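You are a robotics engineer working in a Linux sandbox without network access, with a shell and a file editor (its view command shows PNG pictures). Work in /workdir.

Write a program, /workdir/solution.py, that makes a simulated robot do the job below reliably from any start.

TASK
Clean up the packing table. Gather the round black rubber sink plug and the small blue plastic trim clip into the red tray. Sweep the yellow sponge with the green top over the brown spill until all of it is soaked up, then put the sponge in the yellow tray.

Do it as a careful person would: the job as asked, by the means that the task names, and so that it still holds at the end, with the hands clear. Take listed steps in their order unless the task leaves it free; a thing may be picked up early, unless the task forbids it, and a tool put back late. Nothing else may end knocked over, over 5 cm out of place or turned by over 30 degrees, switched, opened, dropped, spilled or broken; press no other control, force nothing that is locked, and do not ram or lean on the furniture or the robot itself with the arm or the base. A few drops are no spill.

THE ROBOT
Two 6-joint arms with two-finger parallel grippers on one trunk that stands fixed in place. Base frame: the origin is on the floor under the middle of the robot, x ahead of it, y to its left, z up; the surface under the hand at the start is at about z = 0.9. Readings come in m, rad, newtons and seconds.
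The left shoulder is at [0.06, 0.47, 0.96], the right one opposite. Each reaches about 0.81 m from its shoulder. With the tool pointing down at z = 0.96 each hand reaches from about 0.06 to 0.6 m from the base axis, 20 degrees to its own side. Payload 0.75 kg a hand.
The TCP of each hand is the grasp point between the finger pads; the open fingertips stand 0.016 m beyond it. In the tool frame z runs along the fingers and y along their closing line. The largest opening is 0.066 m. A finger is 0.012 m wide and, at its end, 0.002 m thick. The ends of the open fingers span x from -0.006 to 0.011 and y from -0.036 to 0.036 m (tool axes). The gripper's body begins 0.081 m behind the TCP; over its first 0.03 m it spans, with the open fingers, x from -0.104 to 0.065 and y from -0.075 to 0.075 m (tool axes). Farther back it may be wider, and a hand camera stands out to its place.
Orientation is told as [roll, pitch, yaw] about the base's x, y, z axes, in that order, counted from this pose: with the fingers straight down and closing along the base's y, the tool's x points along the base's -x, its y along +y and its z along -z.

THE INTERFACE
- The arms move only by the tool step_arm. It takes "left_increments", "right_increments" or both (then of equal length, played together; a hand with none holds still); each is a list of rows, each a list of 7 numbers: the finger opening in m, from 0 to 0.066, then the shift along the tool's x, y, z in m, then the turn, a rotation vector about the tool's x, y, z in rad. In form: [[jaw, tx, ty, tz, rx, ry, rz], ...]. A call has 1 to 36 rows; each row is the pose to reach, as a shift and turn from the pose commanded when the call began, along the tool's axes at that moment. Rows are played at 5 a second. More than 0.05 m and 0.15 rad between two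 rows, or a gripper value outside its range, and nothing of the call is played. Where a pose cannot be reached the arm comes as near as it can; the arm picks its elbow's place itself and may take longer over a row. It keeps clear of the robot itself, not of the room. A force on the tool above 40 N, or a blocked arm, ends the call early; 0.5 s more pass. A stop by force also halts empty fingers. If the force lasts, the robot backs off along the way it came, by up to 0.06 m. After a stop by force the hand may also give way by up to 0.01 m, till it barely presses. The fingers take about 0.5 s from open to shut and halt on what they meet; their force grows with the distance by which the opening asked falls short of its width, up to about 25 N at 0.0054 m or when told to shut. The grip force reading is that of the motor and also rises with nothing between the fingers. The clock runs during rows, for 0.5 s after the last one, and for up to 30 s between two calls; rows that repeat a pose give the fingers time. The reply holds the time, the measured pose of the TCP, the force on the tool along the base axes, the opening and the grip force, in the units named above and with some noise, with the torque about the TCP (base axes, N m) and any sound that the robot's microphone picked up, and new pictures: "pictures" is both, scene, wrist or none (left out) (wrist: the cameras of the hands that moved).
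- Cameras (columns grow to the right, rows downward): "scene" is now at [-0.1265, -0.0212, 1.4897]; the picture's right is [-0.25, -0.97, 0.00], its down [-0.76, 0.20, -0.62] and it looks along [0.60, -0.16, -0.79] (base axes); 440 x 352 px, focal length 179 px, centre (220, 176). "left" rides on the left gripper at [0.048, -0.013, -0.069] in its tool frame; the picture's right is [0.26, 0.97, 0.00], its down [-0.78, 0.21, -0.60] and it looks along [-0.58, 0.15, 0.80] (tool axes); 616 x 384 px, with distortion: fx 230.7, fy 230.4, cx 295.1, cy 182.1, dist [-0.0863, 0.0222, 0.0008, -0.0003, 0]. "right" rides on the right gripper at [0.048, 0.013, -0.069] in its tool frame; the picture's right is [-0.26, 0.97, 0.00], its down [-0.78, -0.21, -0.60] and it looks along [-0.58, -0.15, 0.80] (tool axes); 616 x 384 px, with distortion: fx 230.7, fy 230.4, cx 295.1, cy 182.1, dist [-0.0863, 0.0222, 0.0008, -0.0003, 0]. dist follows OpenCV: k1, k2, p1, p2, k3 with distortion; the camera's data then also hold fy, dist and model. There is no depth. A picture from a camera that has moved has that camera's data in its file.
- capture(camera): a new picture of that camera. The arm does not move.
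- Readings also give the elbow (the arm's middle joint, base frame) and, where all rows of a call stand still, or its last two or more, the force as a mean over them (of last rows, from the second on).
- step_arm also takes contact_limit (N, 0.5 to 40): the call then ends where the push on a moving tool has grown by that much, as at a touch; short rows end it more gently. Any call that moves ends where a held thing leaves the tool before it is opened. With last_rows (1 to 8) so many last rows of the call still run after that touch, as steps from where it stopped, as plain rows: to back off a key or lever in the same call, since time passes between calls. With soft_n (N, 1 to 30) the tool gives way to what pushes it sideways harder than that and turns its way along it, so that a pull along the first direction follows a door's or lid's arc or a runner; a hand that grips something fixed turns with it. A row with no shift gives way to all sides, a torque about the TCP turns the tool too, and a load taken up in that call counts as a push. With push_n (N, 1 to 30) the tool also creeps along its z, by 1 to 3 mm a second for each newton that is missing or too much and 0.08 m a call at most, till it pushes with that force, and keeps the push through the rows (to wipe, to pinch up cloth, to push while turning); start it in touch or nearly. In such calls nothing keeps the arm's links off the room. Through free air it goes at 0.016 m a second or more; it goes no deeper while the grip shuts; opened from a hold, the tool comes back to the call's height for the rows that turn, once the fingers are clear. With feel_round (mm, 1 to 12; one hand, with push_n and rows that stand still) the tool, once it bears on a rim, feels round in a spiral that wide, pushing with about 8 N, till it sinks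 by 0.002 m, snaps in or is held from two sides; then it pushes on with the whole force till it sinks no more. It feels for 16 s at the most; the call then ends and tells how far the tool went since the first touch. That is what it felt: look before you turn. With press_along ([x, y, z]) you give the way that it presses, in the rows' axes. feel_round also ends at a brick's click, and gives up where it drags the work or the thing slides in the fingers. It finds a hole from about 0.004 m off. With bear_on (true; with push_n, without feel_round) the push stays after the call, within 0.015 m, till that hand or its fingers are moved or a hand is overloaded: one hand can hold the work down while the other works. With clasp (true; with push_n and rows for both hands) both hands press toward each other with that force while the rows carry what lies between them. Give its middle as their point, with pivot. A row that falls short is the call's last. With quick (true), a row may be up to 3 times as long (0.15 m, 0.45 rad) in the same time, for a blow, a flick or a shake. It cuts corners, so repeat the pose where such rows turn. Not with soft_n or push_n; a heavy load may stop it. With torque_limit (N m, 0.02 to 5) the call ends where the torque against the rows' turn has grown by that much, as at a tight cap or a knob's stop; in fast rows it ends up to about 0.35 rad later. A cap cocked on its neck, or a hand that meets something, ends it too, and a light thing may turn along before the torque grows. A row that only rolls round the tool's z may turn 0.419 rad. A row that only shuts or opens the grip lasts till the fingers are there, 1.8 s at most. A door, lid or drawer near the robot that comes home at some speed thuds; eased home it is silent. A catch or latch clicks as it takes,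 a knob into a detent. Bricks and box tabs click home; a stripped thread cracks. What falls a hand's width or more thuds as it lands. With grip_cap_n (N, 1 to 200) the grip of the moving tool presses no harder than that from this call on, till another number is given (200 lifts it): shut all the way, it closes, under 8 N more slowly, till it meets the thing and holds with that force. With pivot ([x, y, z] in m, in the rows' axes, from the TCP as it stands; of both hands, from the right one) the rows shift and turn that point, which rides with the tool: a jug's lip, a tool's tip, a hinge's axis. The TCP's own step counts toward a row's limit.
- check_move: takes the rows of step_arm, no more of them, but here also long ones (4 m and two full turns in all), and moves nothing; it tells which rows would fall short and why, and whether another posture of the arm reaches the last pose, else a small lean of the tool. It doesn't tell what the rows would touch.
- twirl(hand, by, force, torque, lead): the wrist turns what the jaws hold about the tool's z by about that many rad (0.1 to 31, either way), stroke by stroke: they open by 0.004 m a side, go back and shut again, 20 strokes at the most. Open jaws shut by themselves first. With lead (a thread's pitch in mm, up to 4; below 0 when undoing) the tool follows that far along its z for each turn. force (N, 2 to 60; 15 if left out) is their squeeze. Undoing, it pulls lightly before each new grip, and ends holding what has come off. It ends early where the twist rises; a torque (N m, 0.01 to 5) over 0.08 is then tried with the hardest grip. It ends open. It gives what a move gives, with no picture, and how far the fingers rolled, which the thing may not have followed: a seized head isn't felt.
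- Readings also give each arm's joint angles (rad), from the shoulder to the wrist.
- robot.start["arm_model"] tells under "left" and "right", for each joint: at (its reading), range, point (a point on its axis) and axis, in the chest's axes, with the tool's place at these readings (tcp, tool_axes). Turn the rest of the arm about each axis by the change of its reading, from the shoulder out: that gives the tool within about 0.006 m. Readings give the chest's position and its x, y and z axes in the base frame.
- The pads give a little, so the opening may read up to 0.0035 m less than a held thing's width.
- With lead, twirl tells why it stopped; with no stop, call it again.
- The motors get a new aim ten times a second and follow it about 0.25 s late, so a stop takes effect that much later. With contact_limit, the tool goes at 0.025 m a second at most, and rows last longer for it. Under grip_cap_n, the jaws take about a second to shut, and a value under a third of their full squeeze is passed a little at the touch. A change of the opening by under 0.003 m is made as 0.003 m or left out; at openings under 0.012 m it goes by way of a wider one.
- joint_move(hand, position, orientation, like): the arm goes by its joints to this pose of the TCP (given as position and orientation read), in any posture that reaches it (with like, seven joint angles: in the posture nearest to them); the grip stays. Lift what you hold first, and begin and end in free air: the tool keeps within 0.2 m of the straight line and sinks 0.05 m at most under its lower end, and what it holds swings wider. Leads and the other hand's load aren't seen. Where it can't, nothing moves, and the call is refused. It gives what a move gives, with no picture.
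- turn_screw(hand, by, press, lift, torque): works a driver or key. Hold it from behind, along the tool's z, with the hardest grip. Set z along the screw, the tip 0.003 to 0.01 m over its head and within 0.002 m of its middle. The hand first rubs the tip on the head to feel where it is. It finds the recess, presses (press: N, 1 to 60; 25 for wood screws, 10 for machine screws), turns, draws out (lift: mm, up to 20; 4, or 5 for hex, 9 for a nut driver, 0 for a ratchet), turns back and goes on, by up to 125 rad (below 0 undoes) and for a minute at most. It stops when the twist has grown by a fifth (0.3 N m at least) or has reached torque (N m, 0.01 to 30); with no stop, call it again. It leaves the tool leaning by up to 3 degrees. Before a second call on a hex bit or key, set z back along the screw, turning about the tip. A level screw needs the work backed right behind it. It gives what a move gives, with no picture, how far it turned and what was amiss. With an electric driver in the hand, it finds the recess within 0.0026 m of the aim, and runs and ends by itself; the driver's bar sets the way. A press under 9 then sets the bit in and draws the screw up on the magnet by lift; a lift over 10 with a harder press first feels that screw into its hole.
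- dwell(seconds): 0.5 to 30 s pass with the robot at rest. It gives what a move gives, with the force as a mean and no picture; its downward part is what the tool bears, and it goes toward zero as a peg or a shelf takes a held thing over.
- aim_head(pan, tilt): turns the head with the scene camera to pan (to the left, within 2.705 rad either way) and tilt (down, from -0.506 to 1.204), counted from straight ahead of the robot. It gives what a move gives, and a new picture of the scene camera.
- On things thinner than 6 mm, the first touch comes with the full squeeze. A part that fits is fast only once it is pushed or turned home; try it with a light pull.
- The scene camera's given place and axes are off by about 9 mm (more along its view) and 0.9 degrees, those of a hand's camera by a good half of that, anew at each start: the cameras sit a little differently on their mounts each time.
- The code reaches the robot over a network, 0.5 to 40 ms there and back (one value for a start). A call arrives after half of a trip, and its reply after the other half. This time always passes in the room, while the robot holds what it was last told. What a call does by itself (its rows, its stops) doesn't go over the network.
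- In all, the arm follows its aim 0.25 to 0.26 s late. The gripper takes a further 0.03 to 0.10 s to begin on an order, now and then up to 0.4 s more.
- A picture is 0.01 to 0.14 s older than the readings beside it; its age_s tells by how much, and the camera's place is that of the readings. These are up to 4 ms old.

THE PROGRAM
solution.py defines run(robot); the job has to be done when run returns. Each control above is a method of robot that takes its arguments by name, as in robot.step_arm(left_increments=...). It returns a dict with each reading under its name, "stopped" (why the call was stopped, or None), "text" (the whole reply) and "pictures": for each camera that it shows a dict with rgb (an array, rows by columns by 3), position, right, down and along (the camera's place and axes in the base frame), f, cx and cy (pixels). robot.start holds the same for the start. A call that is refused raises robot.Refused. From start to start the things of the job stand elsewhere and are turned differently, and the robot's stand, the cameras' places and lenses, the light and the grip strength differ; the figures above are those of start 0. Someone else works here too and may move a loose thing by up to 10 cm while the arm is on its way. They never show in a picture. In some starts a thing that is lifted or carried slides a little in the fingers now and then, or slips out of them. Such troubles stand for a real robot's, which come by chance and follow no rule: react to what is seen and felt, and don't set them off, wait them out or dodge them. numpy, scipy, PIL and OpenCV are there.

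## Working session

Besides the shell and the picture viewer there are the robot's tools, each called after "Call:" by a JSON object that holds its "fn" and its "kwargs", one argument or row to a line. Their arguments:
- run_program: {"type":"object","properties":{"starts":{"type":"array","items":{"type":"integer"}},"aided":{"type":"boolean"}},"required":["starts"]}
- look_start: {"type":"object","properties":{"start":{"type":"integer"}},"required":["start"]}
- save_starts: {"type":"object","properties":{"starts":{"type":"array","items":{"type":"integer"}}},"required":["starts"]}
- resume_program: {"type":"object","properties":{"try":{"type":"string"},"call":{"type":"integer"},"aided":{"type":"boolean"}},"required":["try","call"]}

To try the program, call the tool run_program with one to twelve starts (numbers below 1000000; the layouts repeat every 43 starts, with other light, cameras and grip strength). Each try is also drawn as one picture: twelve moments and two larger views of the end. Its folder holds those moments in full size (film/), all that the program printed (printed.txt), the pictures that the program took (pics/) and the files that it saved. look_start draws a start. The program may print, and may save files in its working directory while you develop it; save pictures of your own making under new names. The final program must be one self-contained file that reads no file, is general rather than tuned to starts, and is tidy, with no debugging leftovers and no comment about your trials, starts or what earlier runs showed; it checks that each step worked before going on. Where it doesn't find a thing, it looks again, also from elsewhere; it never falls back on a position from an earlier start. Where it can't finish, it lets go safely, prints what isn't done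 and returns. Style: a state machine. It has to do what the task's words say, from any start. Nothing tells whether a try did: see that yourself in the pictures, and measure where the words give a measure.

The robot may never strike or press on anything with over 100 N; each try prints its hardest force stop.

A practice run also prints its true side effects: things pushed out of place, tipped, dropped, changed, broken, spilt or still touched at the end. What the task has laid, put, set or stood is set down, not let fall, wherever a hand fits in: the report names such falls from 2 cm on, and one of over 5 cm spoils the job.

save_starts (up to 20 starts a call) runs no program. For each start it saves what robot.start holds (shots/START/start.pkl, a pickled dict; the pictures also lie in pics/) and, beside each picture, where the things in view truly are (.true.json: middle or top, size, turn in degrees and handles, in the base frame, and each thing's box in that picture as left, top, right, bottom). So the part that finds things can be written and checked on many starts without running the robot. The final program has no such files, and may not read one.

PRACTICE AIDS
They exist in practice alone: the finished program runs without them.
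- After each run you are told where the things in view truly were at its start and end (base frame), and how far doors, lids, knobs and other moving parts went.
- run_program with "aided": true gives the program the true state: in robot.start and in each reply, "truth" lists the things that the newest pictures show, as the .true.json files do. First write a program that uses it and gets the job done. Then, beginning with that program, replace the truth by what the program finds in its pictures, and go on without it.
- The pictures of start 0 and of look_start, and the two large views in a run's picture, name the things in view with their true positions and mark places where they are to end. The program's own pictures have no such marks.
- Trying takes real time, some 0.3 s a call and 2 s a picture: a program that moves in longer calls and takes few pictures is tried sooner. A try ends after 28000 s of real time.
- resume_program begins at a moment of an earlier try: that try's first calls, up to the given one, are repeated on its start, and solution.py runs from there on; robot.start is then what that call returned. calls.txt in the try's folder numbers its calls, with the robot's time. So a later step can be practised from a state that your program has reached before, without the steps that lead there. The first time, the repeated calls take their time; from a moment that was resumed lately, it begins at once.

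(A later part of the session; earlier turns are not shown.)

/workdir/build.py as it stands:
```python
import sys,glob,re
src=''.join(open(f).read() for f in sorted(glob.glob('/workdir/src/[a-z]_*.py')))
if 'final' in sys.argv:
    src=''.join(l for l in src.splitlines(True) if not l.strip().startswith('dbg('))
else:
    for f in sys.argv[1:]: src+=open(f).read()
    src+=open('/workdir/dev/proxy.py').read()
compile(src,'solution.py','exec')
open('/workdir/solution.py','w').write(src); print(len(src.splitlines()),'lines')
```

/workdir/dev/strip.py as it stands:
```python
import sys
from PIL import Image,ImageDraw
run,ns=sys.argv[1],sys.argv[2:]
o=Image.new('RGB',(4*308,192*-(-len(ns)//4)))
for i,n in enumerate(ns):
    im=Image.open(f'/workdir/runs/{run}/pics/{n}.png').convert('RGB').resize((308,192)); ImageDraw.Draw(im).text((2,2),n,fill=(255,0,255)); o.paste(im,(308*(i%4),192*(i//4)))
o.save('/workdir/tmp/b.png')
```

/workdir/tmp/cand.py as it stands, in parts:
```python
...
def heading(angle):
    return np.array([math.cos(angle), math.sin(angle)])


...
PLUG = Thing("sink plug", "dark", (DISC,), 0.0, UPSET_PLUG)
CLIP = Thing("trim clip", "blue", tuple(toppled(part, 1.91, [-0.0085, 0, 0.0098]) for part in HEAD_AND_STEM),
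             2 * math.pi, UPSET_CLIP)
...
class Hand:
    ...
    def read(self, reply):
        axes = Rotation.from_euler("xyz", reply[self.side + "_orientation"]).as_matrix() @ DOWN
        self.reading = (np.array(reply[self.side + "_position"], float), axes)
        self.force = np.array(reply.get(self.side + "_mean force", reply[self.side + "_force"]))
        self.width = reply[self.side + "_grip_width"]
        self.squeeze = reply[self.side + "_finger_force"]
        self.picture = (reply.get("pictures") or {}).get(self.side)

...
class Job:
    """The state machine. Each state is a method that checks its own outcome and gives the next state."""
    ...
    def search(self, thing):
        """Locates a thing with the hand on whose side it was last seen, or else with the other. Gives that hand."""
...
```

```bash
cd /workdir && grep -l CLIP dev/exp*.py; ls runs/*/trace.txt | wc -l; ls runs/*/trace.txt | tail -30 | tr '\n' ' '; grep -n "STATE PICK_PART" -A28 runs/068_start371/trace.txt | sed -n 30,75p | cut -c1-220
```

```text
dev/exp19.py
dev/exp20.py
dev/exp21.py
dev/exp22.py
dev/exp23.py
321
runs/070_start381/trace.txt runs/070_start382/trace.txt runs/070_start383/trace.txt runs/070_start384/trace.txt runs/070_start385/trace.txt runs/070_start386/trace.txt runs/070_start387/trace.txt runs/070_start388/trace.txt runs/070_start389/trace.txt runs/070_start390/trace.txt runs/070_start391/trace.txt runs/072_start392/trace.txt runs/074_start409/trace.txt runs/083_start454/trace.txt runs/084_start454/trace.txt runs/085_start454/trace.txt runs/086_start459/trace.txt runs/086_start460/trace.txt runs/086_start461/trace.txt runs/086_start482/trace.txt runs/086_start489/trace.txt runs/086_start497/trace.txt runs/086_start501/trace.txt runs/086_start540/trace.txt runs/086_start544/trace.txt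 runs/086_start587/trace.txt runs/086_start630/trace.txt runs/086_start673/trace.txt runs/088_start702/trace.txt runs/089_start702/trace.txt --
81:STATE PICK_PART
82-    choose: slack 0.0350 room 0.0248 cost 0.0008
83-  #40 l t=73.9 n=12 p=[0.3228, 0.1826, 0.998] o=[0.017, -0.029, -1.655] F=[0.9, -1.3, 6.5] w=0.0655 ff=0.1 pic   
84-    fit trim clip [0.3219 0.18   1.4872] err [-0. -0.] -0.0003 match 0.83 misfit 0.47 shown 0.88 belied 0.12
85-    see trim clip  [0.3219 0.18   1.4872] twist [ 1.1  0.7 -0. ] rise 0.0059
86-    choose: slack 0.0350 room 0.0239 cost 0.0008
87-  #41 l t=75.8 n=4 p=[0.3214, 0.1796, 0.9555] o=[0.025, -0.035, -1.655] F=[1.5, 0.2, 5.6] w=0.0655 ff=0.2 pic   
88-    fit trim clip [0.3237 0.1816 1.4973] err [ 0.6 -0.2] -0.0021 match 0.83 misfit 0.69 shown 0.84 belied 0.12
89-    see trim clip  [0.3237 0.1816 1.4973] twist [ 1.7  0.5 -0. ] rise 0.0037
90-  #42 l t=77.9 n=1 p=[0.3208, 0.1793, 0.9533] o=[0.021, -0.032, -1.653] F=[-0.74, 1.41, 3.67] w=0.0427 ff=0.1 pic   
91-  #43 l t=79.0 n=3 p=[0.3239, 0.1807, 0.9455] o=[0.01, -0.026, -1.653] F=[-1.07, 0.02, 4.91] w=0.0427 ff=0.0 pic   
92-  #44 l t=80.2 n=3 p=[0.3238, 0.1816, 0.9364] o=[0.016, -0.03, -1.653] F=[0.03, -1.15, 5.82] w=0.0427 ff=0.0 pic   
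93-  #45 l t=81.3 n=3 p=[0.3248, 0.1809, 0.9276] o=[0.016, -0.035, -1.662] F=[0.61, -2.1, 6.13] w=0.0427 ff=0.1 pic   
94-  #46 l t=82.5 n=3 p=[0.324, 0.1822, 0.9175] o=[0.012, -0.031, -1.658] F=[0.25, 0.28, 7.97] w=0.0427 ff=0.2 pic   
95-  #47 l t=83.6 n=3 p=[0.3243, 0.1823, 0.9174] o=[0.012, -0.033, -1.656] F=[0.82, -0.64, 17.06] w=0.0431 ff=0.5 pic   
96-  #48 l t=84.5 n=2 p=[0.3242, 0.1823, 0.9175] o=[0.012, -0.033, -1.656] F=[-1.4, 1.8, 7.8] w=0.043 ff=0.6 pic   
97-    lowered, off [ 0.0005  0.0007  0.0052 -0.002   0.0035  0.0002]
98-  #49 l t=86.7 n=3 p=[0.3212, 0.1826, 0.917] o=[0.0, -0.028, -1.651] F=[-4.27, 3.43, 6.51] w=0.02 ff=14.1 pic {'grip_cap_n': 15}  
99-  #50 l t=87.6 n=2 p=[0.3199, 0.1853, 0.9182] o=[-0.012, -0.016, -1.651] F=[-3.5, 3.6, -6.0] w=0.0203 ff=5.7 pic {'grip_cap_n': 4}  
100-STATE SET_DOWN_PART
101-  #51 l t=89.4 n=13 p=[0.332, 0.1698, 1.0034] o=[-0.011, -0.012, -1.503] F=[11.6, -12.1, 2.4] w=0.002 ff=0.0 pic  stopped in row 6 (left hand): the held thing left the tool; the commanded pose is now the measured one
102-SETBACK the trim clip slipped out of the fingers
103-  #52 l t=90.7 n=3 p=[0.3318, 0.1705, 1.0027] o=[-0.01, -0.011, -1.51] F=[10.1, -11.92, 1.47] w=0.01 ff=0.1 pic   
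104-  #53 l t=92.0 n=2 p=[0.3318, 0.1707, 1.0029] o=[-0.01, -0.011, -1.51] F=[8.38, -9.38, -0.16] w=0.0658 ff=0.1 pic   
105-STATE FIND_PART
106-  #54 l t=94.4 n=9 p=[0.3718, 0.1037, 1.0912] o=[-0.015, -0.106, -0.873] F=[-12.39, 15.49, -9.91] w=0.0658 ff=0.0 pic   
107-    fit red tray [0.3999 0.0791 1.6915] err [ 0.8 -2.2] 0.0 match 0.95 misfit 0.38 shown 0.89 belied 0.01
108-    see red tray  [0.3999 0.0791 1.6915] twist [ 2.5 -1.7  0. ] rise 0.0038
109-  #55 l t=96.5 n=7 p=[0.3223, 0.1809, 1.0427] o=[-0.051, -0.009, -0.836] F=[11.21, -13.03, 4.62] w=0.0658 ff=0.1 pic   
--
113:STATE PICK_PART
114-    choose: slack 0.0350 room 0.0180 cost 0.0004
115-  #56 l t=99.2 n=8 p=[0.3217, 0.1971, 0.9961] o=[-0.059, 0.002, -0.4] F=[4.2, -5.3, 5.0] w=0.0658 ff=0.2 pic   
116-    fit trim clip [0.3215 0.1962 2.762 ] err [-0.  -0.2] -0.0005 match 0.81 misfit 0.57 shown 0.85 belied 0.14
117-    see trim clip  [0.3215 0.1962 2.762 ] twist [ 2.4 -2.1  0. ] rise 0.0070
118-    choose: slack 0.0350 room 0.0155 cost 0.0004
119-  #57 l t=101.1 n=4 p=[0.3224, 0.199, 0.9613] o=[-0.066, -0.007, -0.384] F=[1.1, -0.2, 5.3] w=0.0658 ff=0.2 pic   
120-    fit trim clip [0.3199 0.1965 9.0481] err [0.3 0.5] -0.0034 match 0.86 misfit 0.65 shown 0.86 belied 0.12
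121-    see trim clip  [0.3199 0.1965 9.0481] twist [ 2.7 -1.7 -0. ] rise 0.0036
122-  #58 l t=103.5 n=1 p=[0.3216, 0.1996, 0.9585] o=[-0.063, -0.002, -0.384] F=[-0.72, 1.02, 3.56] w=0.0437 ff=0.0 pic   
123-  #59 l t=104.7 n=3 p=[0.3201, 0.1951, 0.9523] o=[-0.063, 0.0, -0.386] F=[0.56, 0.68, 5.77] w=0.0437 ff=0.2 pic   
124-  #60 l t=105.8 n=3 p=[0.32, 0.1961, 0.941] o=[-0.052, 0.012, -0.377] F=[-0.28, 0.54, 4.94] w=0.0437 ff=0.0 pic   
125-  #61 l t=106.9 n=3 p=[0.3209, 0.1952, 0.9324] o=[-0.052, 0.012, -0.375] F=[0.76, -0.45, 6.05] w=0.0437 ff=0.0 pic   
126-  #62 l t=108.1 n=3 p=[0.3205, 0.1959, 0.922] o=[-0.052, 0.012, -0.375] F=[0.49, -1.02, 6.18] w=0.0437 ff=0.1 pic   
127-  #63 l t=109.7 n=3 p=[0.3204, 0.197, 0.9175] o=[-0.056, 0.006, -0.382] F=[3.04, -3.54, 14.14] w=0.0412 ff=0.4 pic   
```

```bash
cd /workdir && python3 dev/strip.py 090_start722 042_left 043_left 045_left 046_left 059_left 063_left 064_left; ls runs/090_start722/pics | grep png | sed -n 14,26p | tr '\n' ' '
```

```text
042_left.png 043_left.png 045_left.png 046_left.png 059_left.png 063_left.png 064_left.png 066_left.png 067_left.png 069_left.png 070_left.png 071_left.png 073_left.png 
```

View /workdir/tmp/b.png

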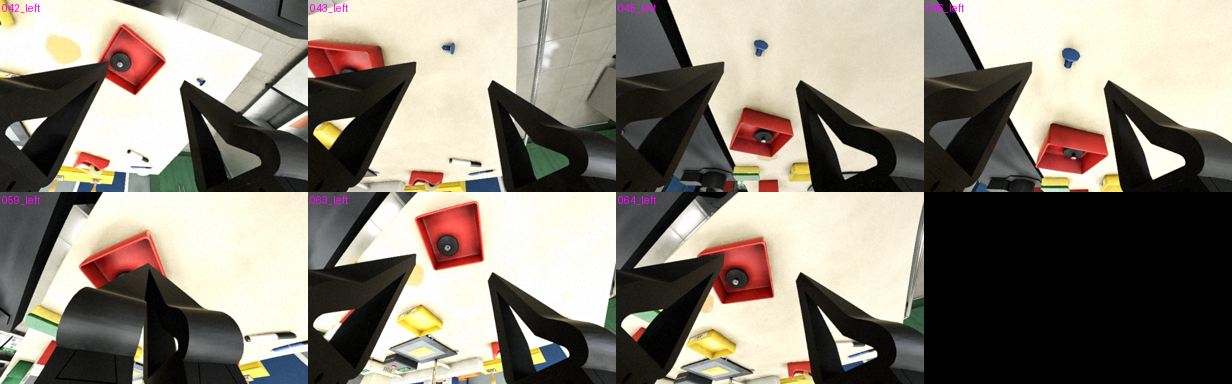

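```bash
cd /workdir && head -60 dev/exp19.py; echo ......; head -70 dev/exp23.py; cat dev/explib.py | head -60
```

```text
_sd=plan_set_down
def run(robot):
    global plan_set_down
    job=Job(robot); job.goals=[PLUG,CLIP]
    rng=np.random.default_rng(int(robot.start['left_position'][0]*1e4)+SEED); n=Counter()
    def plan_set_down(hand,part,grip,ahead,opening,tray,obs,nb):
        n[part]+=1
        if n[part]>1: return _sd(hand,part,grip,ahead,opening,tray,obs,nb)
        a=tray[2]+math.pi/4+rng.integers(4)*math.pi/2
        r=0.04*1.414 if part is PLUG else 0.052*1.414
        xy=tray[:2]+r*heading(a); b=hand.bearing(xy); yaw=b+wrap(a-b+math.pi/2,math.pi)
        print(part.name,'corner at %.0f'%math.degrees(wrap(a-b)))
        return hand.within_reach(pointing(xy,0.044,yaw,0.1),0.02)
    job.run()
......

CAP=[4]
def _run(self):
    self.goals=[CLIP]; self.survey()
    caps=[4,12,7,4,12,20,4,12]
    k0=int(abs(self.robot.start['left_position'][0])*1e4)%3
    caps=caps[k0:]+caps[:k0]
    out=[]
    for cap in caps:
        CAP[0]=cap
        hand=self.left
        try:
            if self.find_part() is not State.PICK_PART: break
            st=self.pick_part()
            if st is State.SHIFT_PART:
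                self.shift_part(); out.append(f'{cap}:endwise'); continue
        except Setback as e:
            out.append(f'{cap}:setback'); self.make_safe(False); continue
        w0=hand.width; t0=self.robot.log[-1][2]['t']; ws=[]
        try:
            g=self.grip.copy()
            for d in ([-0.06,0.03,0.09,-0.7,0,0],[0,0.0,0.09,0.3,0.15,0],[-0.04,0.02,0.09,-0.4,0,0],[0,0,0.07,0,0,0]):
                hand.travel(g+d,height=0.09); ws.append(round((hand.width-w0)*1000,1))
            hand.nudge(shifted(g,up=0.03)); hand.lower(g,beyond=0.0)
            hand.places[CLIP]=hand.tips*[1,1,0]
            hand.release(hand.width+0.012); hand.rise_by(0.08); hand.move(jaw=OPEN)
            out.append(f'{cap}:ok({min(ws)})')
        except Setback as e:
            out.append(f'{cap}:SLIP@{self.robot.log[-1][2]["t"]-t0:.1f}{ws}' if 'slipped' in str(e) else f'{cap}:stop'); self.make_safe(False)
    print(' '.join(out))
Job.run=_run


def truth(r,name):
    return [t for t in r['truth'] if t['name']==name][0]
def see(h,thing,doubt,prev=None):
    v=h.look(); c=candidates(v,thing)[0]
    starts=[c.place+[0,0,k*thing.period/3] for k in range(3)]+([prev] if prev is not None else [])
    place,err,res=min((refine(v,thing,Sighting(s,0,c.contour),np.array(doubt)) for s in starts),key=lambda f:f[2])
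    assert res<1
    h.correct(err)
    print('fit',place,'err',np.degrees(err[:2]),round(err[2],4),'res',round(res,2),'tilt',np.degrees(cv2.Rodrigues(h.tilt)[0].ravel()),'rise',round(h.rise,4))
    return place
def over(h,place,tipz,lean,along=0.0,side=0.0):
    b=h.bearing(place); yaw=b+wrap(place[2]-b,math.pi)
    pose=np.r_[place[:2]+along*heading(yaw)+side*heading(yaw+math.pi/2),TABLE+tipz,yaw,lean,0]
    pose[:3]-=tool_axes(pose)[:,2]*0.016
    return pose
def tr(robot,name='sponge'):
    for n,k,r in robot.log[::-1]:
        if r.get('pictures'):
            t=[t for t in r['truth'] if t['name']==name]
            if t: print('   TRUE',{a:b for a,b in t[0].items() if a in('centre','size','turn','turn_deg','tilt','top')})
            return
def spill(v):
    r,g,b=cv2.split(v.image)
    m=(r>0.85)&(r-b>0.13)&(r-g>0.2*(r-b))&(r-g<0.6*(r-b))&(b>0.45)
    m=cv2.morphologyEx(m.astype(np.uint8),cv2.MORPH_OPEN,np.ones((3,3)))
    n,lab,st,ce=cv2.connectedComponentsWithStats(m)
    out=[]
    for k in range(1,n):
        vv,uu=np.nonzero(lab==k); xy=v.on_table(np.c_[uu,vv])
        c=xy.mean(0)
        if 0.28<c[0]<0.55 and abs(c[1])<0.15: out.append((len(uu),c,np.ptp(xy,axis=0)))
    return sorted(out,key=lambda o:-o[0])
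def grab(robot,R,lean=0.2,side=0.001):
    s=np.array(truth(robot.start,'sponge')['centre'])
    R.look()
    R.move(np.r_[s[:2]+[-0.03,0.02],1.10,0.4,0,0],look=True,jaw=OPEN); R.look()
    R.move(np.r_[s[:2]+[-0.02,0],1.05,0.7,0,0],look=True); R.look()
    print('cal',R.calibrate(),R.mount)
    p=see(R,SPONGE,[0.05,0.05,0.005])
    R.move(over(R,p,0.08,lean,-0.03),look=True,rest=2); p=see(R,SPONGE,[0.02,0.02,0.003],p)
    sp=spill(R.look()); print(sp)
    R.move(over(R,p,0.05,lean,-0.075,side),over(R,p,0.018,lean,-0.075,side))
    for along in (-0.07,-0.065):
        g=over(R,p,0.012,lean,along,side); R.move(R.aim+g-R.pose)
    p=see(R,SPONGE,[0.02,0.02,0.003],p)
    for along in (-0.06,-0.054,-0.048,-0.04,-0.03,-0.015,0.002):
        g=over(R,p,0.012,lean,along,side); R.move(R.aim+g-R.pose)
    return p,sp
```

```bash
cd /workdir && grep -H -E "^[0-9]+:(ok|SLIP|endwise|setback)" runs/*/printed.txt | cut -c1-260; cat > tmp/clipstat.py <<'E'
import glob,re,math,numpy as np
rows=[]
for f in sorted(glob.glob('/workdir/runs/*/trace.txt')):
    run=int(f.split('/')[-2][:3])
    if run<50: continue
    L=open(f).read().splitlines()
    place=None
    for i,l in enumerate(L):
        m=re.match(r'\s+see trim clip (UPSET)? \[(.*?)\]',l)
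        if m: place=np.array(m[2].split(),float); ups=bool(m[1])
        m2=re.match(r'\s+see sink plug',l)
        if m2: place=None
        if "'grip_cap_n': 15" in l and place is not None and i+1<len(L) and 'grip_cap_n' in L[i+1]:
            w=float(re.search(r' w=([\d.]+)',l)[1]); o=eval(re.search(r' o=(\[.*?\])',l)[1]); p=eval(re.search(r' p=(\[.*?\])',l)[1])
            rel=(o[2]-place[2]+math.pi)%(2*math.pi)-math.pi
            cap=re.search(r"cap_n': (\d+)",L[i+1])[1]
            slip=False; ws=[]
            for l2 in L[i+1:i+40]:
                if 'slipped' in l2: slip=True;break
                if l2.startswith('STATE FIND'): break
                mm=re.search(r' w=([\d.]+) ff=([\d.]+)',l2)
                if mm and float(mm[2])>1.5: ws.append(float(mm[1]))
            rows.append((f.split('/')[-2],ups,rel,w,-o[1],cap,slip,min(ws) if ws else 0))
from collections import Counter
c=Counter();s=Counter()
for r in rows:
    k=('upset' if r[1] else 'fwd' if abs(r[2])<0.78 else 'back' if abs(r[2])>2.36 else 'end', 'head' if r[3]>0.015 else 'stem')
    c[k]+=1;s[k]+=r[6]
    if r[6] or abs(r[7]-r[3])>0.002: print(r[0],k,'rel %.2f w %.4f lean %.2f cap %s slip %s minw %.4f'%r[2:])
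for k in sorted(c): print(k,c[k],s[k])
E
python3 tmp/clipstat.py
```

```text
runs/060_start219/printed.txt:12:ok(-0.3) 7:ok(0.0) 4:ok(0.0) 12:ok(-0.3) 20:ok(-0.3) 4:ok(0.0) 12:ok(0.0) 4:ok(0.0)
runs/060_start220/printed.txt:12:ok(0.0) 7:ok(0.0) 4:ok(0.0) 12:ok(0.0) 20:ok(0.0) 4:ok(0.0) 12:ok(0.0) 4:ok(0.0)
runs/060_start221/printed.txt:12:endwise 7:ok(0.0) 4:ok(0.0) 12:ok(0.0) 20:ok(0.0) 4:ok(0.0) 12:ok(0.0) 4:ok(0.0)
runs/060_start222/printed.txt:12:SLIP@3.0[] 7:setback 4:setback 12:setback 20:setback 4:setback 12:setback 4:setback
runs/060_start223/printed.txt:4:ok(0.0) 12:ok(0.0) 7:ok(0.0) 4:setback 12:ok(0.0) 20:ok(-0.1) 4:ok(-0.2) 12:ok(0.0)
runs/060_start224/printed.txt:4:ok(0.0) 12:ok(0.0) 7:ok(0.0) 4:ok(-0.3) 12:ok(-0.4) 20:ok(0.0) 4:ok(0.0) 12:ok(-0.3)
runs/060_start225/printed.txt:4:ok(0.0) 12:ok(0.0) 7:ok(0.0) 4:SLIP@16.6[0.0, 0.0, 0.0, 0.0] 12:ok(0.0) 20:ok(-0.3) 4:ok(0.0) 12:SLIP@2.1[]
runs/060_start226/printed.txt:7:ok(0.0) 4:ok(0.0) 12:ok(0.0) 20:ok(0.0) 4:ok(0.0) 12:ok(0.0) 4:ok(0.0) 12:ok(0.0)
runs/060_start240/printed.txt:4:ok(0.0) 12:ok(0.0) 7:ok(-1.1) 4:ok(0.0) 12:ok(0.0) 20:ok(-0.1) 4:ok(0.0) 12:ok(0.0)
runs/060_start258/printed.txt:4:setback 12:ok(0.0) 7:ok(0.0) 4:SLIP@6.9[-0.4] 12:ok(-2.1) 20:ok(-0.4) 4:ok(0.0) 12:ok(-0.3)
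056_start222 ('fwd', 'head') rel 0.00 w 0.0202 lean 0.00 cap 4 slip True minw 0.0000
056_start222 ('upset', 'head') rel -0.75 w 0.0211 lean 0.05 cap 4 slip True minw 0.0000
056_start229 ('back', 'head') rel 3.14 w 0.0206 lean -0.01 cap 4 slip False minw 0.0186
056_start230 ('fwd', 'head') rel -0.01 w 0.0205 lean -0.02 cap 4 slip False minw 0.0176
057_start231 ('back', 'head') rel -3.13 w 0.0210 lean -0.01 cap 4 slip False minw 0.0188
057_start240 ('back', 'head') rel -3.12 w 0.0208 lean -0.02 cap 4 slip True minw 0.0000
057_start258 ('fwd', 'head') rel 0.01 w 0.0197 lean -0.01 cap 4 slip True minw 0.0201
058_start49 ('fwd', 'head') rel 0.00 w 0.0204 lean 0.02 cap 12 slip False minw 0.0173
059_start222 ('fwd', 'head') rel 0.01 w 0.0202 lean 0.01 cap 4 slip True minw 0.0000
059_start258 ('fwd', 'head') rel 0.01 w 0.0197 lean -0.01 cap 4 slip True minw 0.0201
060_start221 ('end', 'head') rel -1.57 w 0.0227 lean -0.01 cap 12 slip False minw 0.0204
060_start222 ('fwd', 'head') rel 0.00 w 0.0204 lean 0.01 cap 12 slip False minw 0.0000
060_start225 ('back', 'head') rel 3.14 w 0.0208 lean -0.09 cap 4 slip False minw 0.0174
060_start225 ('back', 'head') rel -3.13 w 0.0208 lean -0.11 cap 4 slip False minw 0.0000
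060_start225 ('back', 'head') rel 3.14 w 0.0211 lean -0.09 cap 4 slip False minw 0.0000
060_start225 ('back', 'head') rel -3.14 w 0.0198 lean -0.11 cap 12 slip False minw 0.0000
060_start226 ('fwd', 'head') rel 0.02 w 0.0210 lean 0.07 cap 4 slip False minw 0.0178
060_start258 ('fwd', 'head') rel 0.01 w 0.0190 lean -0.01 cap 4 slip False minw 0.0000
060_start258 ('back', 'head') rel -3.12 w 0.0201 lean -0.01 cap 12 slip False minw 0.0180
064_start333 ('fwd', 'head') rel -0.01 w 0.0205 lean 0.10 cap 4 slip True minw 0.0000
066_start356 ('back', 'head') rel -3.14 w 0.0209 lean 0.03 cap 4 slip False minw 0.0182
068_start371 ('back', 'head') rel 3.13 w 0.0200 lean 0.03 cap 4 slip True minw 0.0203
068_start377 ('back', 'head') rel -3.14 w 0.0203 lean 0.02 cap 4 slip True minw 0.0000
069_start377 ('back', 'head') rel 3.14 w 0.0199 lean -0.18 cap 4 slip False minw 0.0109
('back', 'head') 125 3
('end', 'head') 7 0
('fwd', 'head') 91 5
('upset', 'head') 2 1
```

```bash
cd /workdir && cat > dev/partsonly.py <<'E'

_init=Job.__init__
def _init2(self,robot):
    _init(self,robot); self.goals=[PLUG,CLIP]
Job.__init__=_init2
ATTEMPTS=3
E
cat > dev/offset.py <<'E'

_pp=plan_pick
def plan_pick(hand,shape,place,*a):
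    if shape is CLIP: place=place+[*(OFFSET*heading(place[2])),0]
    return _pp(hand,shape,place,*a)
E
echo "
OFFSET=0.0" > tmp/o.py; python3 build.py dev/partsonly.py dev/offset.py tmp/o.py
```

```text
1628 lines
```

Call:
{"fn": "run_program", "kwargs": {
  "starts": [222,258,240,333,371,377,395,402,416,720,722,225]
}}

```text
start 222: the program ran to its end; ended at 179 s after 103 calls; force stops 0; side effects: none; picture: runs/091_start222/film.png
truly, at the start (base frame, m): trim clip middle [0.378, 0.203, 0.909], turned 28.0 degrees; parts tray middle [0.472, 0.055, 0.92], turned 0.0 degrees; sink plug middle [0.526, 0.167, 0.91], turned -20.0 degrees; sponge middle [0.349, -0.264, 0.916]; parts tray middle [0.597, -0.155, 0.915], turned 10.0 degrees; brake pad box middle [0.38, -0.45, 0.937], turned -86.0 degrees
truly, at the end (base frame, m): trim clip middle [0.471, 0.075, 0.912], turned 168.0 degrees; parts tray middle [0.468, 0.057, 0.92], turned -1.0 degrees; sink plug middle [0.491, 0.04, 0.914], turned 1.0 degrees; sponge middle [0.349, -0.264, 0.916]; parts tray middle [0.597, -0.155, 0.915], turned 10.0 degrees; brake pad box middle [0.38, -0.45, 0.937], turned -86.0 degrees; fuel filter box middle [0.38, -0.63, 0.97], turned -98.0 degrees
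SET_DOWN_PART: the trim clip slipped out of the fingers
SET_DOWN_PART: the trim clip slipped out of the fingers
Not done: putting away the trim clip

start 258: the program ran to its end; ended at 131 s after 68 calls; force stops 0; side effects: none; picture: runs/091_start258/film.png
truly, at the start (base frame, m): trim clip middle [0.487, 0.243, 0.909], turned -3.0 degrees; parts tray middle [0.317, 0.02, 0.92], turned 177.0 degrees; sink plug middle [0.507, 0.098, 0.91], turned 132.0 degrees; sponge middle [0.404, -0.312, 0.916]; parts tray middle [0.637, -0.13, 0.915], turned -99.0 degrees; brake pad box middle [0.38, -0.45, 0.937], turned -86.0 degrees
truly, at the end (base frame, m): trim clip middle [0.31, 0.038, 0.913], turned -96.0 degrees; parts tray middle [0.314, 0.02, 0.92], turned 177.0 degrees; sink plug middle [0.33, -0.003, 0.914], turned 122.0 degrees; sponge middle [0.404, -0.312, 0.916]; parts tray middle [0.637, -0.13, 0.915], turned -99.0 degrees; brake pad box middle [0.38, -0.45, 0.937], turned -86.0 degrees; fuel filter box middle [0.38, -0.63, 0.97], turned -98.0 degrees
PICK_PART: the trim clip is not where it was
The job is done.

start 240: the program ran to its end; ended at 108 s after 62 calls; force stops 0; side effects: none; picture: runs/091_start240/film.png
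truly, at the start (base frame, m): trim clip middle [0.534, 0.175, 0.909], turned 143.0 degrees; parts tray middle [0.404, 0.092, 0.92], turned -123.0 degrees; sink plug middle [0.494, 0.27, 0.91], turned -140.0 degrees; sponge middle [0.374, -0.249, 0.916]; parts tray middle [0.552, -0.193, 0.915], turned -170.0 degrees; brake pad box middle [0.43, -0.4, 0.937], turned -86.0 degrees
truly, at the end (base frame, m): trim clip middle [0.393, 0.113, 0.913], turned 153.0 degrees; parts tray middle [0.408, 0.094, 0.92], turned -123.0 degrees; sink plug middle [0.417, 0.071, 0.914], turned 167.0 degrees; sponge middle [0.374, -0.249, 0.916]; parts tray middle [0.552, -0.193, 0.915], turned -170.0 degrees; fuel filter box middle [0.43, -0.58, 0.97], turned -98.0 degrees; brake pad box middle [0.43, -0.4, 0.937], turned -86.0 degrees; parts tray middle [0.42, -0.8, 0.93], turned -90.0 degrees
The job is done.

start 333: the program ran to its end; ended at 112 s after 62 calls; force stops 0; side effects: none; picture: runs/091_start333/film.png
truly, at the start (base frame, m): trim clip middle [0.357, 0.131, 0.909], turned -132.0 degrees; parts tray middle [0.488, -0.023, 0.92], turned -179.0 degrees; sink plug middle [0.584, 0.175, 0.91], turned 58.0 degrees; sponge middle [0.358, -0.223, 0.916]; parts tray middle [0.66, -0.186, 0.915], turned 0.0 degrees; brake pad box middle [0.38, -0.45, 0.937], turned -86.0 degrees
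truly, at the end (base frame, m): trim clip middle [0.487, -0.022, 0.913], turned -66.0 degrees; parts tray middle [0.496, -0.023, 0.92], turned -178.0 degrees; sink plug middle [0.515, -0.043, 0.914], turned 25.0 degrees; sponge middle [0.358, -0.223, 0.916]; parts tray middle [0.66, -0.186, 0.915], turned 0.0 degrees; brake pad box middle [0.38, -0.45, 0.937], turned -86.0 degrees; fuel filter box middle [0.38, -0.63, 0.97], turned -98.0 degrees
truly, parts that move: top packing table drawer slides from 0 (shut) to 336 (open) mm: 0 at the start, 0 to 0 on the way, 0 at the end
The job is done.

start 371: the program ran to its end; ended at 116 s after 65 calls; force stops 0; side effects: none; picture: runs/091_start371/film.png
truly, at the start (base frame, m): trim clip middle [0.327, 0.188, 0.909], turned 85.0 degrees; parts tray middle [0.396, 0.082, 0.92], turned -172.0 degrees; sink plug middle [0.702, 0.094, 0.91], turned -43.0 degrees; sponge middle [0.348, -0.189, 0.916]; parts tray middle [0.584, -0.227, 0.915], turned -29.0 degrees; brake pad box middle [0.43, -0.4, 0.937], turned -86.0 degrees
truly, at the end (base frame, m): trim clip middle [0.38, 0.105, 0.912], turned 79.0 degrees; parts tray middle [0.392, 0.075, 0.92], turned -171.0 degrees; sink plug middle [0.399, 0.068, 0.914], turned -56.0 degrees; sponge middle [0.348, -0.189, 0.916]; parts tray middle [0.584, -0.227, 0.915], turned -29.0 degrees; fuel filter box middle [0.43, -0.58, 0.97], turned -98.0 degrees; brake pad box middle [0.43, -0.4, 0.937], turned -86.0 degrees; parts tray middle [0.42, -0.8, 0.93], turned -90.0 degrees
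The job is done.

start 377: the program ran to its end; ended at 124 s after 64 calls; force stops 0; side effects: none; picture: runs/091_start377/film.png
truly, at the start (base frame, m): trim clip middle [0.299, 0.245, 0.909], turned 65.0 degrees; parts tray middle [0.412, 0.266, 0.92], turned -97.0 degrees; sink plug middle [0.672, 0.252, 0.91], turned -129.0 degrees; sponge middle [0.381, -0.195, 0.916]; parts tray middle [0.58, -0.117, 0.917], turned -95.0 degrees; brake pad box middle [0.38, -0.35, 0.937], turned -86.0 degrees
truly, at the end (base frame, m): trim clip middle [0.387, 0.28, 0.913], turned 164.0 degrees; parts tray middle [0.413, 0.268, 0.92], turned -97.0 degrees; sink plug middle [0.426, 0.251, 0.914], turned -165.0 degrees; sponge middle [0.381, -0.195, 0.916]; parts tray middle [0.58, -0.117, 0.917], turned -95.0 degrees; fuel filter box middle [0.38, -0.53, 0.97], turned -98.0 degrees; brake pad box middle [0.38, -0.35, 0.937], turned -86.0 degrees; parts tray middle [0.37, -0.75, 0.93], turned -90.0 degrees
PICK_PART: the trim clip is not where it was
The job is done.

start 395: the program ran to its end; ended at 107 s after 63 calls; force stops 0; side effects: none; picture: runs/091_start395/film.png
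truly, at the start (base frame, m): trim clip middle [0.497, 0.209, 0.909], turned 7.0 degrees; parts tray middle [0.476, 0.081, 0.92], turned -38.0 degrees; sink plug middle [0.665, 0.185, 0.91], turned 162.0 degrees; sponge middle [0.413, -0.248, 0.916]; parts tray middle [0.596, -0.099, 0.915], turned -81.0 degrees; brake pad box middle [0.43, -0.4, 0.937], turned -86.0 degrees
truly, at the end (base frame, m): trim clip middle [0.464, 0.098, 0.913], turned -36.0 degrees; parts tray middle [0.477, 0.078, 0.92], turned -37.0 degrees; sink plug middle [0.482, 0.06, 0.914], turned 108.0 degrees; sponge middle [0.413, -0.248, 0.916]; parts tray middle [0.596, -0.099, 0.915], turned -81.0 degrees; fuel filter box middle [0.43, -0.58, 0.97], turned -98.0 degrees; brake pad box middle [0.43, -0.4, 0.937], turned -86.0 degrees; parts tray middle [0.42, -0.8, 0.93], turned -90.0 degrees
The job is done.

start 402: the program ran to its end; ended at 123 s after 70 calls; force stops 0; side effects: none; picture: runs/091_start402/film.png
truly, at the start (base frame, m): trim clip middle [0.352, 0.018, 0.909], turned -74.0 degrees; parts tray middle [0.465, 0.015, 0.92], turned 74.0 degrees; sink plug middle [0.545, 0.186, 0.91], turned 14.0 degrees; sponge middle [0.41, -0.262, 0.916]; parts tray middle [0.603, -0.182, 0.915], turned 117.0 degrees; brake pad box middle [0.38, -0.45, 0.937], turned -86.0 degrees
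truly, at the end (base frame, m): trim clip middle [0.452, 0.026, 0.913], turned -34.0 degrees; parts tray middle [0.467, 0.018, 0.92], turned 74.0 degrees; sink plug middle [0.483, -0.004, 0.914], turned -15.0 degrees; sponge middle [0.41, -0.262, 0.916]; parts tray middle [0.603, -0.182, 0.915], turned 117.0 degrees; brake pad box middle [0.38, -0.45, 0.937], turned -86.0 degrees; fuel filter box middle [0.38, -0.63, 0.97], turned -98.0 degrees
PICK_PART: the trim clip is not where it was
The job is done.

start 416: the program ran to its end; ended at 121 s after 63 calls; force stops 0; side effects: none; picture: runs/091_start416/film.png
truly, at the start (base frame, m): trim clip middle [0.384, 0.239, 0.909], turned 73.0 degrees; parts tray middle [0.41, 0.031, 0.92], turned 170.0 degrees; sink plug middle [0.562, 0.122, 0.91], turned 87.0 degrees; sponge middle [0.411, -0.287, 0.916]; parts tray middle [0.6, -0.174, 0.915], turned -83.0 degrees; brake pad box middle [0.38, -0.45, 0.937], turned -86.0 degrees
truly, at the end (base frame, m): trim clip middle [0.389, 0.031, 0.913], turned 172.0 degrees; parts tray middle [0.414, 0.028, 0.92], turned 171.0 degrees; sink plug middle [0.43, 0.009, 0.914], turned 67.0 degrees; sponge middle [0.411, -0.287, 0.916]; parts tray middle [0.6, -0.174, 0.915], turned -83.0 degrees; brake pad box middle [0.38, -0.45, 0.937], turned -86.0 degrees; fuel filter box middle [0.38, -0.63, 0.97], turned -98.0 degrees
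PICK_PART: the trim clip is not where it was
The job is done.

start 720: the program ran to its end; ended at 133 s after 73 calls; force stops 0; side effects: none; picture: runs/091_start720/film.png
truly, at the start (base frame, m): trim clip middle [0.357, 0.131, 0.909], turned -132.0 degrees; parts tray middle [0.488, -0.023, 0.92], turned -179.0 degrees; sink plug middle [0.584, 0.175, 0.91], turned 58.0 degrees; sponge middle [0.358, -0.223, 0.916]; parts tray middle [0.66, -0.186, 0.915], turned 0.0 degrees; brake pad box middle [0.38, -0.45, 0.937], turned -86.0 degrees
truly, at the end (base frame, m): trim clip middle [0.471, -0.004, 0.912], turned -98.0 degrees; parts tray middle [0.482, -0.019, 0.92], turned -179.0 degrees; sink plug middle [0.499, -0.033, 0.914], turned 16.0 degrees; sponge middle [0.358, -0.223, 0.916]; parts tray middle [0.66, -0.186, 0.915], turned 0.0 degrees; brake pad box middle [0.38, -0.45, 0.937], turned -86.0 degrees; fuel filter box middle [0.38, -0.63, 0.97], turned -98.0 degrees
truly, parts that move: top packing table drawer slides from 0 (shut) to 336 (open) mm: 0 at the start, 0 to 0 on the way, 0 at the end
PICK_PART: the sink plug is not where it was
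The job is done.

start 722: the program ran to its end; ended at 128 s after 67 calls; force stops 0; side effects: none; picture: runs/091_start722/film.png
truly, at the start (base frame, m): trim clip middle [0.36, 0.278, 0.909], turned -107.0 degrees; parts tray middle [0.349, 0.093, 0.92], turned 67.0 degrees; sink plug middle [0.584, 0.188, 0.91], turned -32.0 degrees; sponge middle [0.293, -0.179, 0.916]; parts tray middle [0.519, -0.181, 0.915], turned -93.0 degrees; brake pad box middle [0.38, -0.4, 0.937], turned -86.0 degrees
truly, at the end (base frame, m): trim clip middle [0.336, 0.112, 0.913], turned -25.0 degrees; parts tray middle [0.355, 0.096, 0.92], turned 66.0 degrees; sink plug middle [0.362, 0.074, 0.914], turned -72.0 degrees; sponge middle [0.293, -0.179, 0.916]; parts tray middle [0.519, -0.181, 0.915], turned -93.0 degrees; fuel filter box middle [0.38, -0.58, 0.97], turned -98.0 degrees; brake pad box middle [0.38, -0.4, 0.937], turned -86.0 degrees; parts tray middle [0.37, -0.8, 0.93], turned -90.0 degrees
PICK_PART: the trim clip is not where it was
The job is done.

start 225: the program ran to its end; ended at 165 s after 96 calls; force stops 0; side effects: none; picture: runs/091_start225/film.png
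truly, at the start (base frame, m): parts tray middle [0.449, 0.218, 0.92], turned 36.0 degrees; sink plug middle [0.631, 0.24, 0.91], turned -68.0 degrees; sponge middle [0.409, -0.198, 0.916]; parts tray middle [0.568, -0.135, 0.915], turned -38.0 degrees; brake pad box middle [0.43, -0.35, 0.937], turned -86.0 degrees
truly, at the end (base frame, m): trim clip middle [0.427, 0.231, 0.909], turned 122.0 degrees; parts tray middle [0.447, 0.216, 0.92], turned 37.0 degrees; sink plug middle [0.469, 0.211, 0.914], turned -56.0 degrees; sponge middle [0.409, -0.198, 0.916]; parts tray middle [0.568, -0.135, 0.915], turned -38.0 degrees; fuel filter box middle [0.43, -0.53, 0.97], turned -98.0 degrees; brake pad box middle [0.43, -0.35, 0.937], turned -86.0 degrees; parts tray middle [0.42, -0.75, 0.93], turned -90.0 degrees
SET_DOWN_PART: the trim clip slipped out of the fingers
SET_DOWN_PART: the trim clip slipped out of the fingers
Not done: putting away the trim clip
```

```bash
cd /workdir && for s in 222 225; do grep -n -B12 -A1 "slipped" runs/091_start$s/trace.txt | grep -E "see|slipped|#" | cut -c1-200; echo; done; echo "
OFFSET=-0.006" > tmp/o.py; python3 build.py dev/partsonly.py dev/offset.py tmp/o.py
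```

```text
87-  #40 l t=72.9 n=3 p=[0.3786, 0.1995, 0.9508] o=[-0.063, -0.002, 0.572] F=[1.74, -0.65, 5.64] w=0.042 ff=0.1 pic   
88-  #41 l t=74.0 n=3 p=[0.3759, 0.2003, 0.9407] o=[-0.05, -0.003, 0.572] F=[2.24, -0.91, 6.03] w=0.042 ff=0.0 pic   
89-  #42 l t=75.2 n=3 p=[0.3765, 0.2007, 0.9301] o=[-0.049, -0.007, 0.573] F=[1.66, -1.24, 5.32] w=0.042 ff=0.0 pic   
90-  #43 l t=76.3 n=3 p=[0.3768, 0.2005, 0.9206] o=[-0.051, -0.007, 0.572] F=[1.36, -0.97, 5.93] w=0.042 ff=0.1 pic   
91-  #44 l t=77.4 n=3 p=[0.377, 0.2003, 0.917] o=[-0.051, -0.007, 0.572] F=[1.85, -1.19, 8.39] w=0.042 ff=0.4 pic   
92-  #45 l t=78.5 n=3 p=[0.3773, 0.2, 0.917] o=[-0.056, -0.009, 0.573] F=[4.89, -4.01, 18.21] w=0.043 ff=1.8 pic   
93-  #46 l t=79.5 n=2 p=[0.377, 0.2003, 0.917] o=[-0.052, -0.009, 0.572] F=[-1.9, 2.1, 5.7] w=0.0422 ff=0.5 pic   
95-  #47 l t=81.4 n=3 p=[0.3764, 0.2018, 0.9167] o=[-0.047, -0.004, 0.571] F=[-0.43, 1.05, 9.43] w=0.0202 ff=14.0 pic {'grip_cap_n': 15}  
96-  #48 l t=82.3 n=2 p=[0.3744, 0.2032, 0.9184] o=[-0.031, 0.002, 0.571] F=[-6.2, 5.5, -6.2] w=0.0204 ff=4.7 pic {'grip_cap_n': 4}  
98-  #49 l t=84.4 n=20 p=[0.3787, 0.1987, 0.9979] o=[-0.021, -0.002, 0.529] F=[2.3, -2.2, 2.3] w=0.0 ff=10.8 pic  stopped in row 4 (left hand): the held thing left the tool; the commanded pose is now 
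99:SETBACK the trim clip slipped out of the fingers
100-  #50 l t=85.5 n=3 p=[0.379, 0.1991, 0.9979] o=[-0.019, -0.003, 0.529] F=[-0.34, 0.92, -0.35] w=0.006 ff=0.1 pic   
122-  #59 l t=105.4 n=3 p=[0.3696, 0.1638, 0.9405] o=[-0.056, 0.0, 0.715] F=[1.39, -0.89, 5.82] w=0.042 ff=0.0 pic   
123-  #60 l t=106.5 n=3 p=[0.3687, 0.1637, 0.9299] o=[-0.042, -0.004, 0.716] F=[1.14, -0.51, 5.43] w=0.042 ff=0.1 pic   
124-  #61 l t=107.7 n=3 p=[0.3693, 0.1632, 0.9203] o=[-0.054, 0.0, 0.718] F=[0.75, -1.79, 5.85] w=0.042 ff=0.0 pic   
125-  #62 l t=108.8 n=3 p=[0.3693, 0.1631, 0.9173] o=[-0.054, 0.0, 0.718] F=[1.38, -2.49, 8.76] w=0.042 ff=0.3 pic   
126-  #63 l t=109.9 n=3 p=[0.3697, 0.1627, 0.9173] o=[-0.059, 0.0, 0.718] F=[4.22, -4.9, 17.59] w=0.043 ff=1.9 pic   
127-  #64 l t=110.8 n=2 p=[0.3693, 0.1631, 0.9173] o=[-0.057, 0.0, 0.717] F=[-3.4, 2.0, 6.3] w=0.0422 ff=0.5 pic   
129-  #65 l t=112.8 n=3 p=[0.3688, 0.1647, 0.9169] o=[-0.05, -0.001, 0.712] F=[-0.88, 0.86, 10.06] w=0.0204 ff=13.0 pic {'grip_cap_n': 15}  
130-  #66 l t=113.7 n=2 p=[0.3671, 0.1659, 0.9194] o=[-0.036, 0.0, 0.712] F=[-8.1, 6.6, -5.0] w=0.0206 ff=4.6 pic {'grip_cap_n': 4}  
132-  #67 l t=115.5 n=20 p=[0.3767, 0.1568, 1.0048] o=[-0.04, -0.028, 0.541] F=[7.9, -9.7, 4.3] w=0.0043 ff=0.1 pic  stopped in row 6 (left hand): the held thing left the tool; the commanded pose is n
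133-  #68 l t=119.5 n=17 p=[0.4363, 0.0945, 1.0124] o=[-0.007, -0.232, -0.772] F=[-13.58, 12.93, -4.51] w=0.0 ff=11.4 pic   
134:SETBACK the trim clip slipped out of the fingers
135-  #69 l t=120.8 n=3 p=[0.4368, 0.0942, 1.0126] o=[-0.007, -0.234, -0.772] F=[-11.78, 10.91, -3.47] w=0.006 ff=0.0 pic   

85-  #39 l t=72.1 n=1 p=[0.3743, 0.3236, 0.9537] o=[-0.019, 0.096, 0.312] F=[1.07, 0.04, 4.56] w=0.0418 ff=0.1 pic   
86-  #40 l t=73.2 n=3 p=[0.374, 0.3254, 0.9464] o=[-0.009, 0.105, 0.318] F=[1.64, -1.41, 7.09] w=0.0418 ff=0.0 pic   
87-  #41 l t=74.3 n=3 p=[0.3748, 0.3288, 0.9342] o=[0.0, 0.103, 0.32] F=[2.02, -1.39, 7.15] w=0.0418 ff=0.0 pic   
88-  #42 l t=75.5 n=3 p=[0.3742, 0.3289, 0.9245] o=[-0.007, 0.1, 0.31] F=[0.85, -0.77, 5.68] w=0.0418 ff=0.1 pic   
89-  #43 l t=76.6 n=3 p=[0.3741, 0.3287, 0.9177] o=[-0.007, 0.099, 0.316] F=[3.58, -0.04, 15.26] w=0.0412 ff=0.1 pic   
90-  #44 l t=77.7 n=3 p=[0.3742, 0.3286, 0.9176] o=[-0.007, 0.098, 0.316] F=[3.04, 2.36, 20.91] w=0.0409 ff=0.1 pic   
91-  #45 l t=78.6 n=2 p=[0.374, 0.3289, 0.9177] o=[-0.007, 0.099, 0.316] F=[-1.7, 3.7, 6.7] w=0.0415 ff=0.1 pic   
93-  #46 l t=80.7 n=3 p=[0.3736, 0.3265, 0.9176] o=[-0.011, 0.101, 0.323] F=[-1.64, 0.48, 5.45] w=0.0211 ff=14.3 pic {'grip_cap_n': 15}  
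94-  #47 l t=81.6 n=2 p=[0.3683, 0.3285, 0.9196] o=[0.012, 0.124, 0.32] F=[-8.9, 4.0, -5.5] w=0.0214 ff=4.5 pic {'grip_cap_n': 4}  
96-  #48 l t=84.0 n=13 p=[0.3902, 0.2968, 1.0078] o=[-0.038, 0.103, -0.033] F=[3.3, -3.0, 2.1] w=0.0 ff=7.2 pic  stopped in row 7 (left hand): the held thing left the tool; the commanded pose is now t
97:SETBACK the trim clip slipped out of the fingers
98-  #49 l t=85.3 n=3 p=[0.3901, 0.2968, 1.0077] o=[-0.038, 0.103, -0.033] F=[3.96, -2.2, 1.66] w=0.0059 ff=0.1 pic   
124-  #56 l t=100.2 n=1 p=[0.382, 0.3648, 0.9564] o=[-0.063, 0.049, -0.316] F=[-1.27, 0.94, 4.03] w=0.0418 ff=0.1 pic   
125-  #57 l t=101.3 n=3 p=[0.3786, 0.3658, 0.9479] o=[-0.063, 0.05, -0.316] F=[1.95, 0.15, 7.07] w=0.0418 ff=0.0 pic   
126-  #58 l t=102.5 n=3 p=[0.38, 0.365, 0.9387] o=[-0.059, 0.063, -0.316] F=[2.22, 0.69, 6.99] w=0.0418 ff=0.0 pic   
127-  #59 l t=103.6 n=3 p=[0.3783, 0.3658, 0.9279] o=[-0.058, 0.065, -0.314] F=[2.07, -0.12, 6.99] w=0.0418 ff=0.0 pic   
128-  #60 l t=104.7 n=3 p=[0.3784, 0.3654, 0.9181] o=[-0.058, 0.057, -0.314] F=[2.27, 0.12, 6.58] w=0.0418 ff=0.0 pic   
129-  #61 l t=105.8 n=3 p=[0.3785, 0.3655, 0.9169] o=[-0.054, 0.056, -0.316] F=[3.58, -0.7, 18.05] w=0.0418 ff=0.0 pic   
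130-  #62 l t=106.7 n=2 p=[0.3783, 0.3655, 0.917] o=[-0.054, 0.056, -0.316] F=[3.7, -0.9, 6.8] w=0.0418 ff=0.1 pic   
132-  #63 l t=108.9 n=3 p=[0.3792, 0.3687, 0.9172] o=[-0.054, 0.056, -0.321] F=[5.56, 0.04, 7.3] w=0.0208 ff=14.9 pic {'grip_cap_n': 15}  
133-  #64 l t=109.8 n=2 p=[0.3739, 0.3682, 0.9179] o=[-0.061, 0.08, -0.321] F=[-4.2, 1.5, -6.0] w=0.0214 ff=4.8 pic {'grip_cap_n': 4}  
135-  #65 l t=112.3 n=11 p=[0.3954, 0.3036, 1.0087] o=[-0.068, 0.052, -0.443] F=[0.2, 0.0, -0.8] w=0.0 ff=0.1 pic  stopped in row 7 (left hand): the held thing left the tool; the commanded pose is now
136:SETBACK the trim clip slipped out of the fingers
137-  #66 l t=113.6 n=3 p=[0.3955, 0.3037, 1.0087] o=[-0.068, 0.052, -0.443] F=[-0.48, -0.17, -0.98] w=0.0059 ff=0.1 pic   

1628 lines
```

Call:
{"fn": "run_program", "kwargs": {
  "starts": [222,225]
}}

```text
start 222: the program ran to its end; ended at 111 s after 63 calls; force stops 0; side effects: none; picture: runs/092_start222/film.png
truly, at the start (base frame, m): trim clip middle [0.378, 0.203, 0.909], turned 28.0 degrees; parts tray middle [0.472, 0.055, 0.92], turned 0.0 degrees; sink plug middle [0.526, 0.167, 0.91], turned -20.0 degrees; sponge middle [0.349, -0.264, 0.916]; parts tray middle [0.597, -0.155, 0.915], turned 10.0 degrees; brake pad box middle [0.38, -0.45, 0.937], turned -86.0 degrees
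truly, at the end (base frame, m): trim clip middle [0.463, 0.073, 0.913], turned -92.0 degrees; parts tray middle [0.47, 0.058, 0.92], turned 1.0 degrees; sink plug middle [0.492, 0.039, 0.914], turned 6.0 degrees; sponge middle [0.349, -0.264, 0.916]; parts tray middle [0.597, -0.155, 0.915], turned 10.0 degrees; brake pad box middle [0.38, -0.45, 0.937], turned -86.0 degrees; fuel filter box middle [0.38, -0.63, 0.97], turned -98.0 degrees
The job is done.

start 225: the program ran to its end; ended at 105 s after 61 calls; force stops 0; side effects: none; picture: runs/092_start225/film.png
truly, at the start (base frame, m): parts tray middle [0.449, 0.218, 0.92], turned 36.0 degrees; sink plug middle [0.631, 0.24, 0.91], turned -68.0 degrees; sponge middle [0.409, -0.198, 0.916]; parts tray middle [0.568, -0.135, 0.915], turned -38.0 degrees; brake pad box middle [0.43, -0.35, 0.937], turned -86.0 degrees
truly, at the end (base frame, m): trim clip middle [0.433, 0.234, 0.912], turned 131.0 degrees; parts tray middle [0.456, 0.219, 0.92], turned 36.0 degrees; sink plug middle [0.477, 0.216, 0.914], turned -57.0 degrees; sponge middle [0.409, -0.198, 0.916]; parts tray middle [0.568, -0.135, 0.915], turned -38.0 degrees; fuel filter box middle [0.43, -0.53, 0.97], turned -98.0 degrees; brake pad box middle [0.43, -0.35, 0.937], turned -86.0 degrees; parts tray middle [0.42, -0.75, 0.93], turned -90.0 degrees
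The job is done.
```

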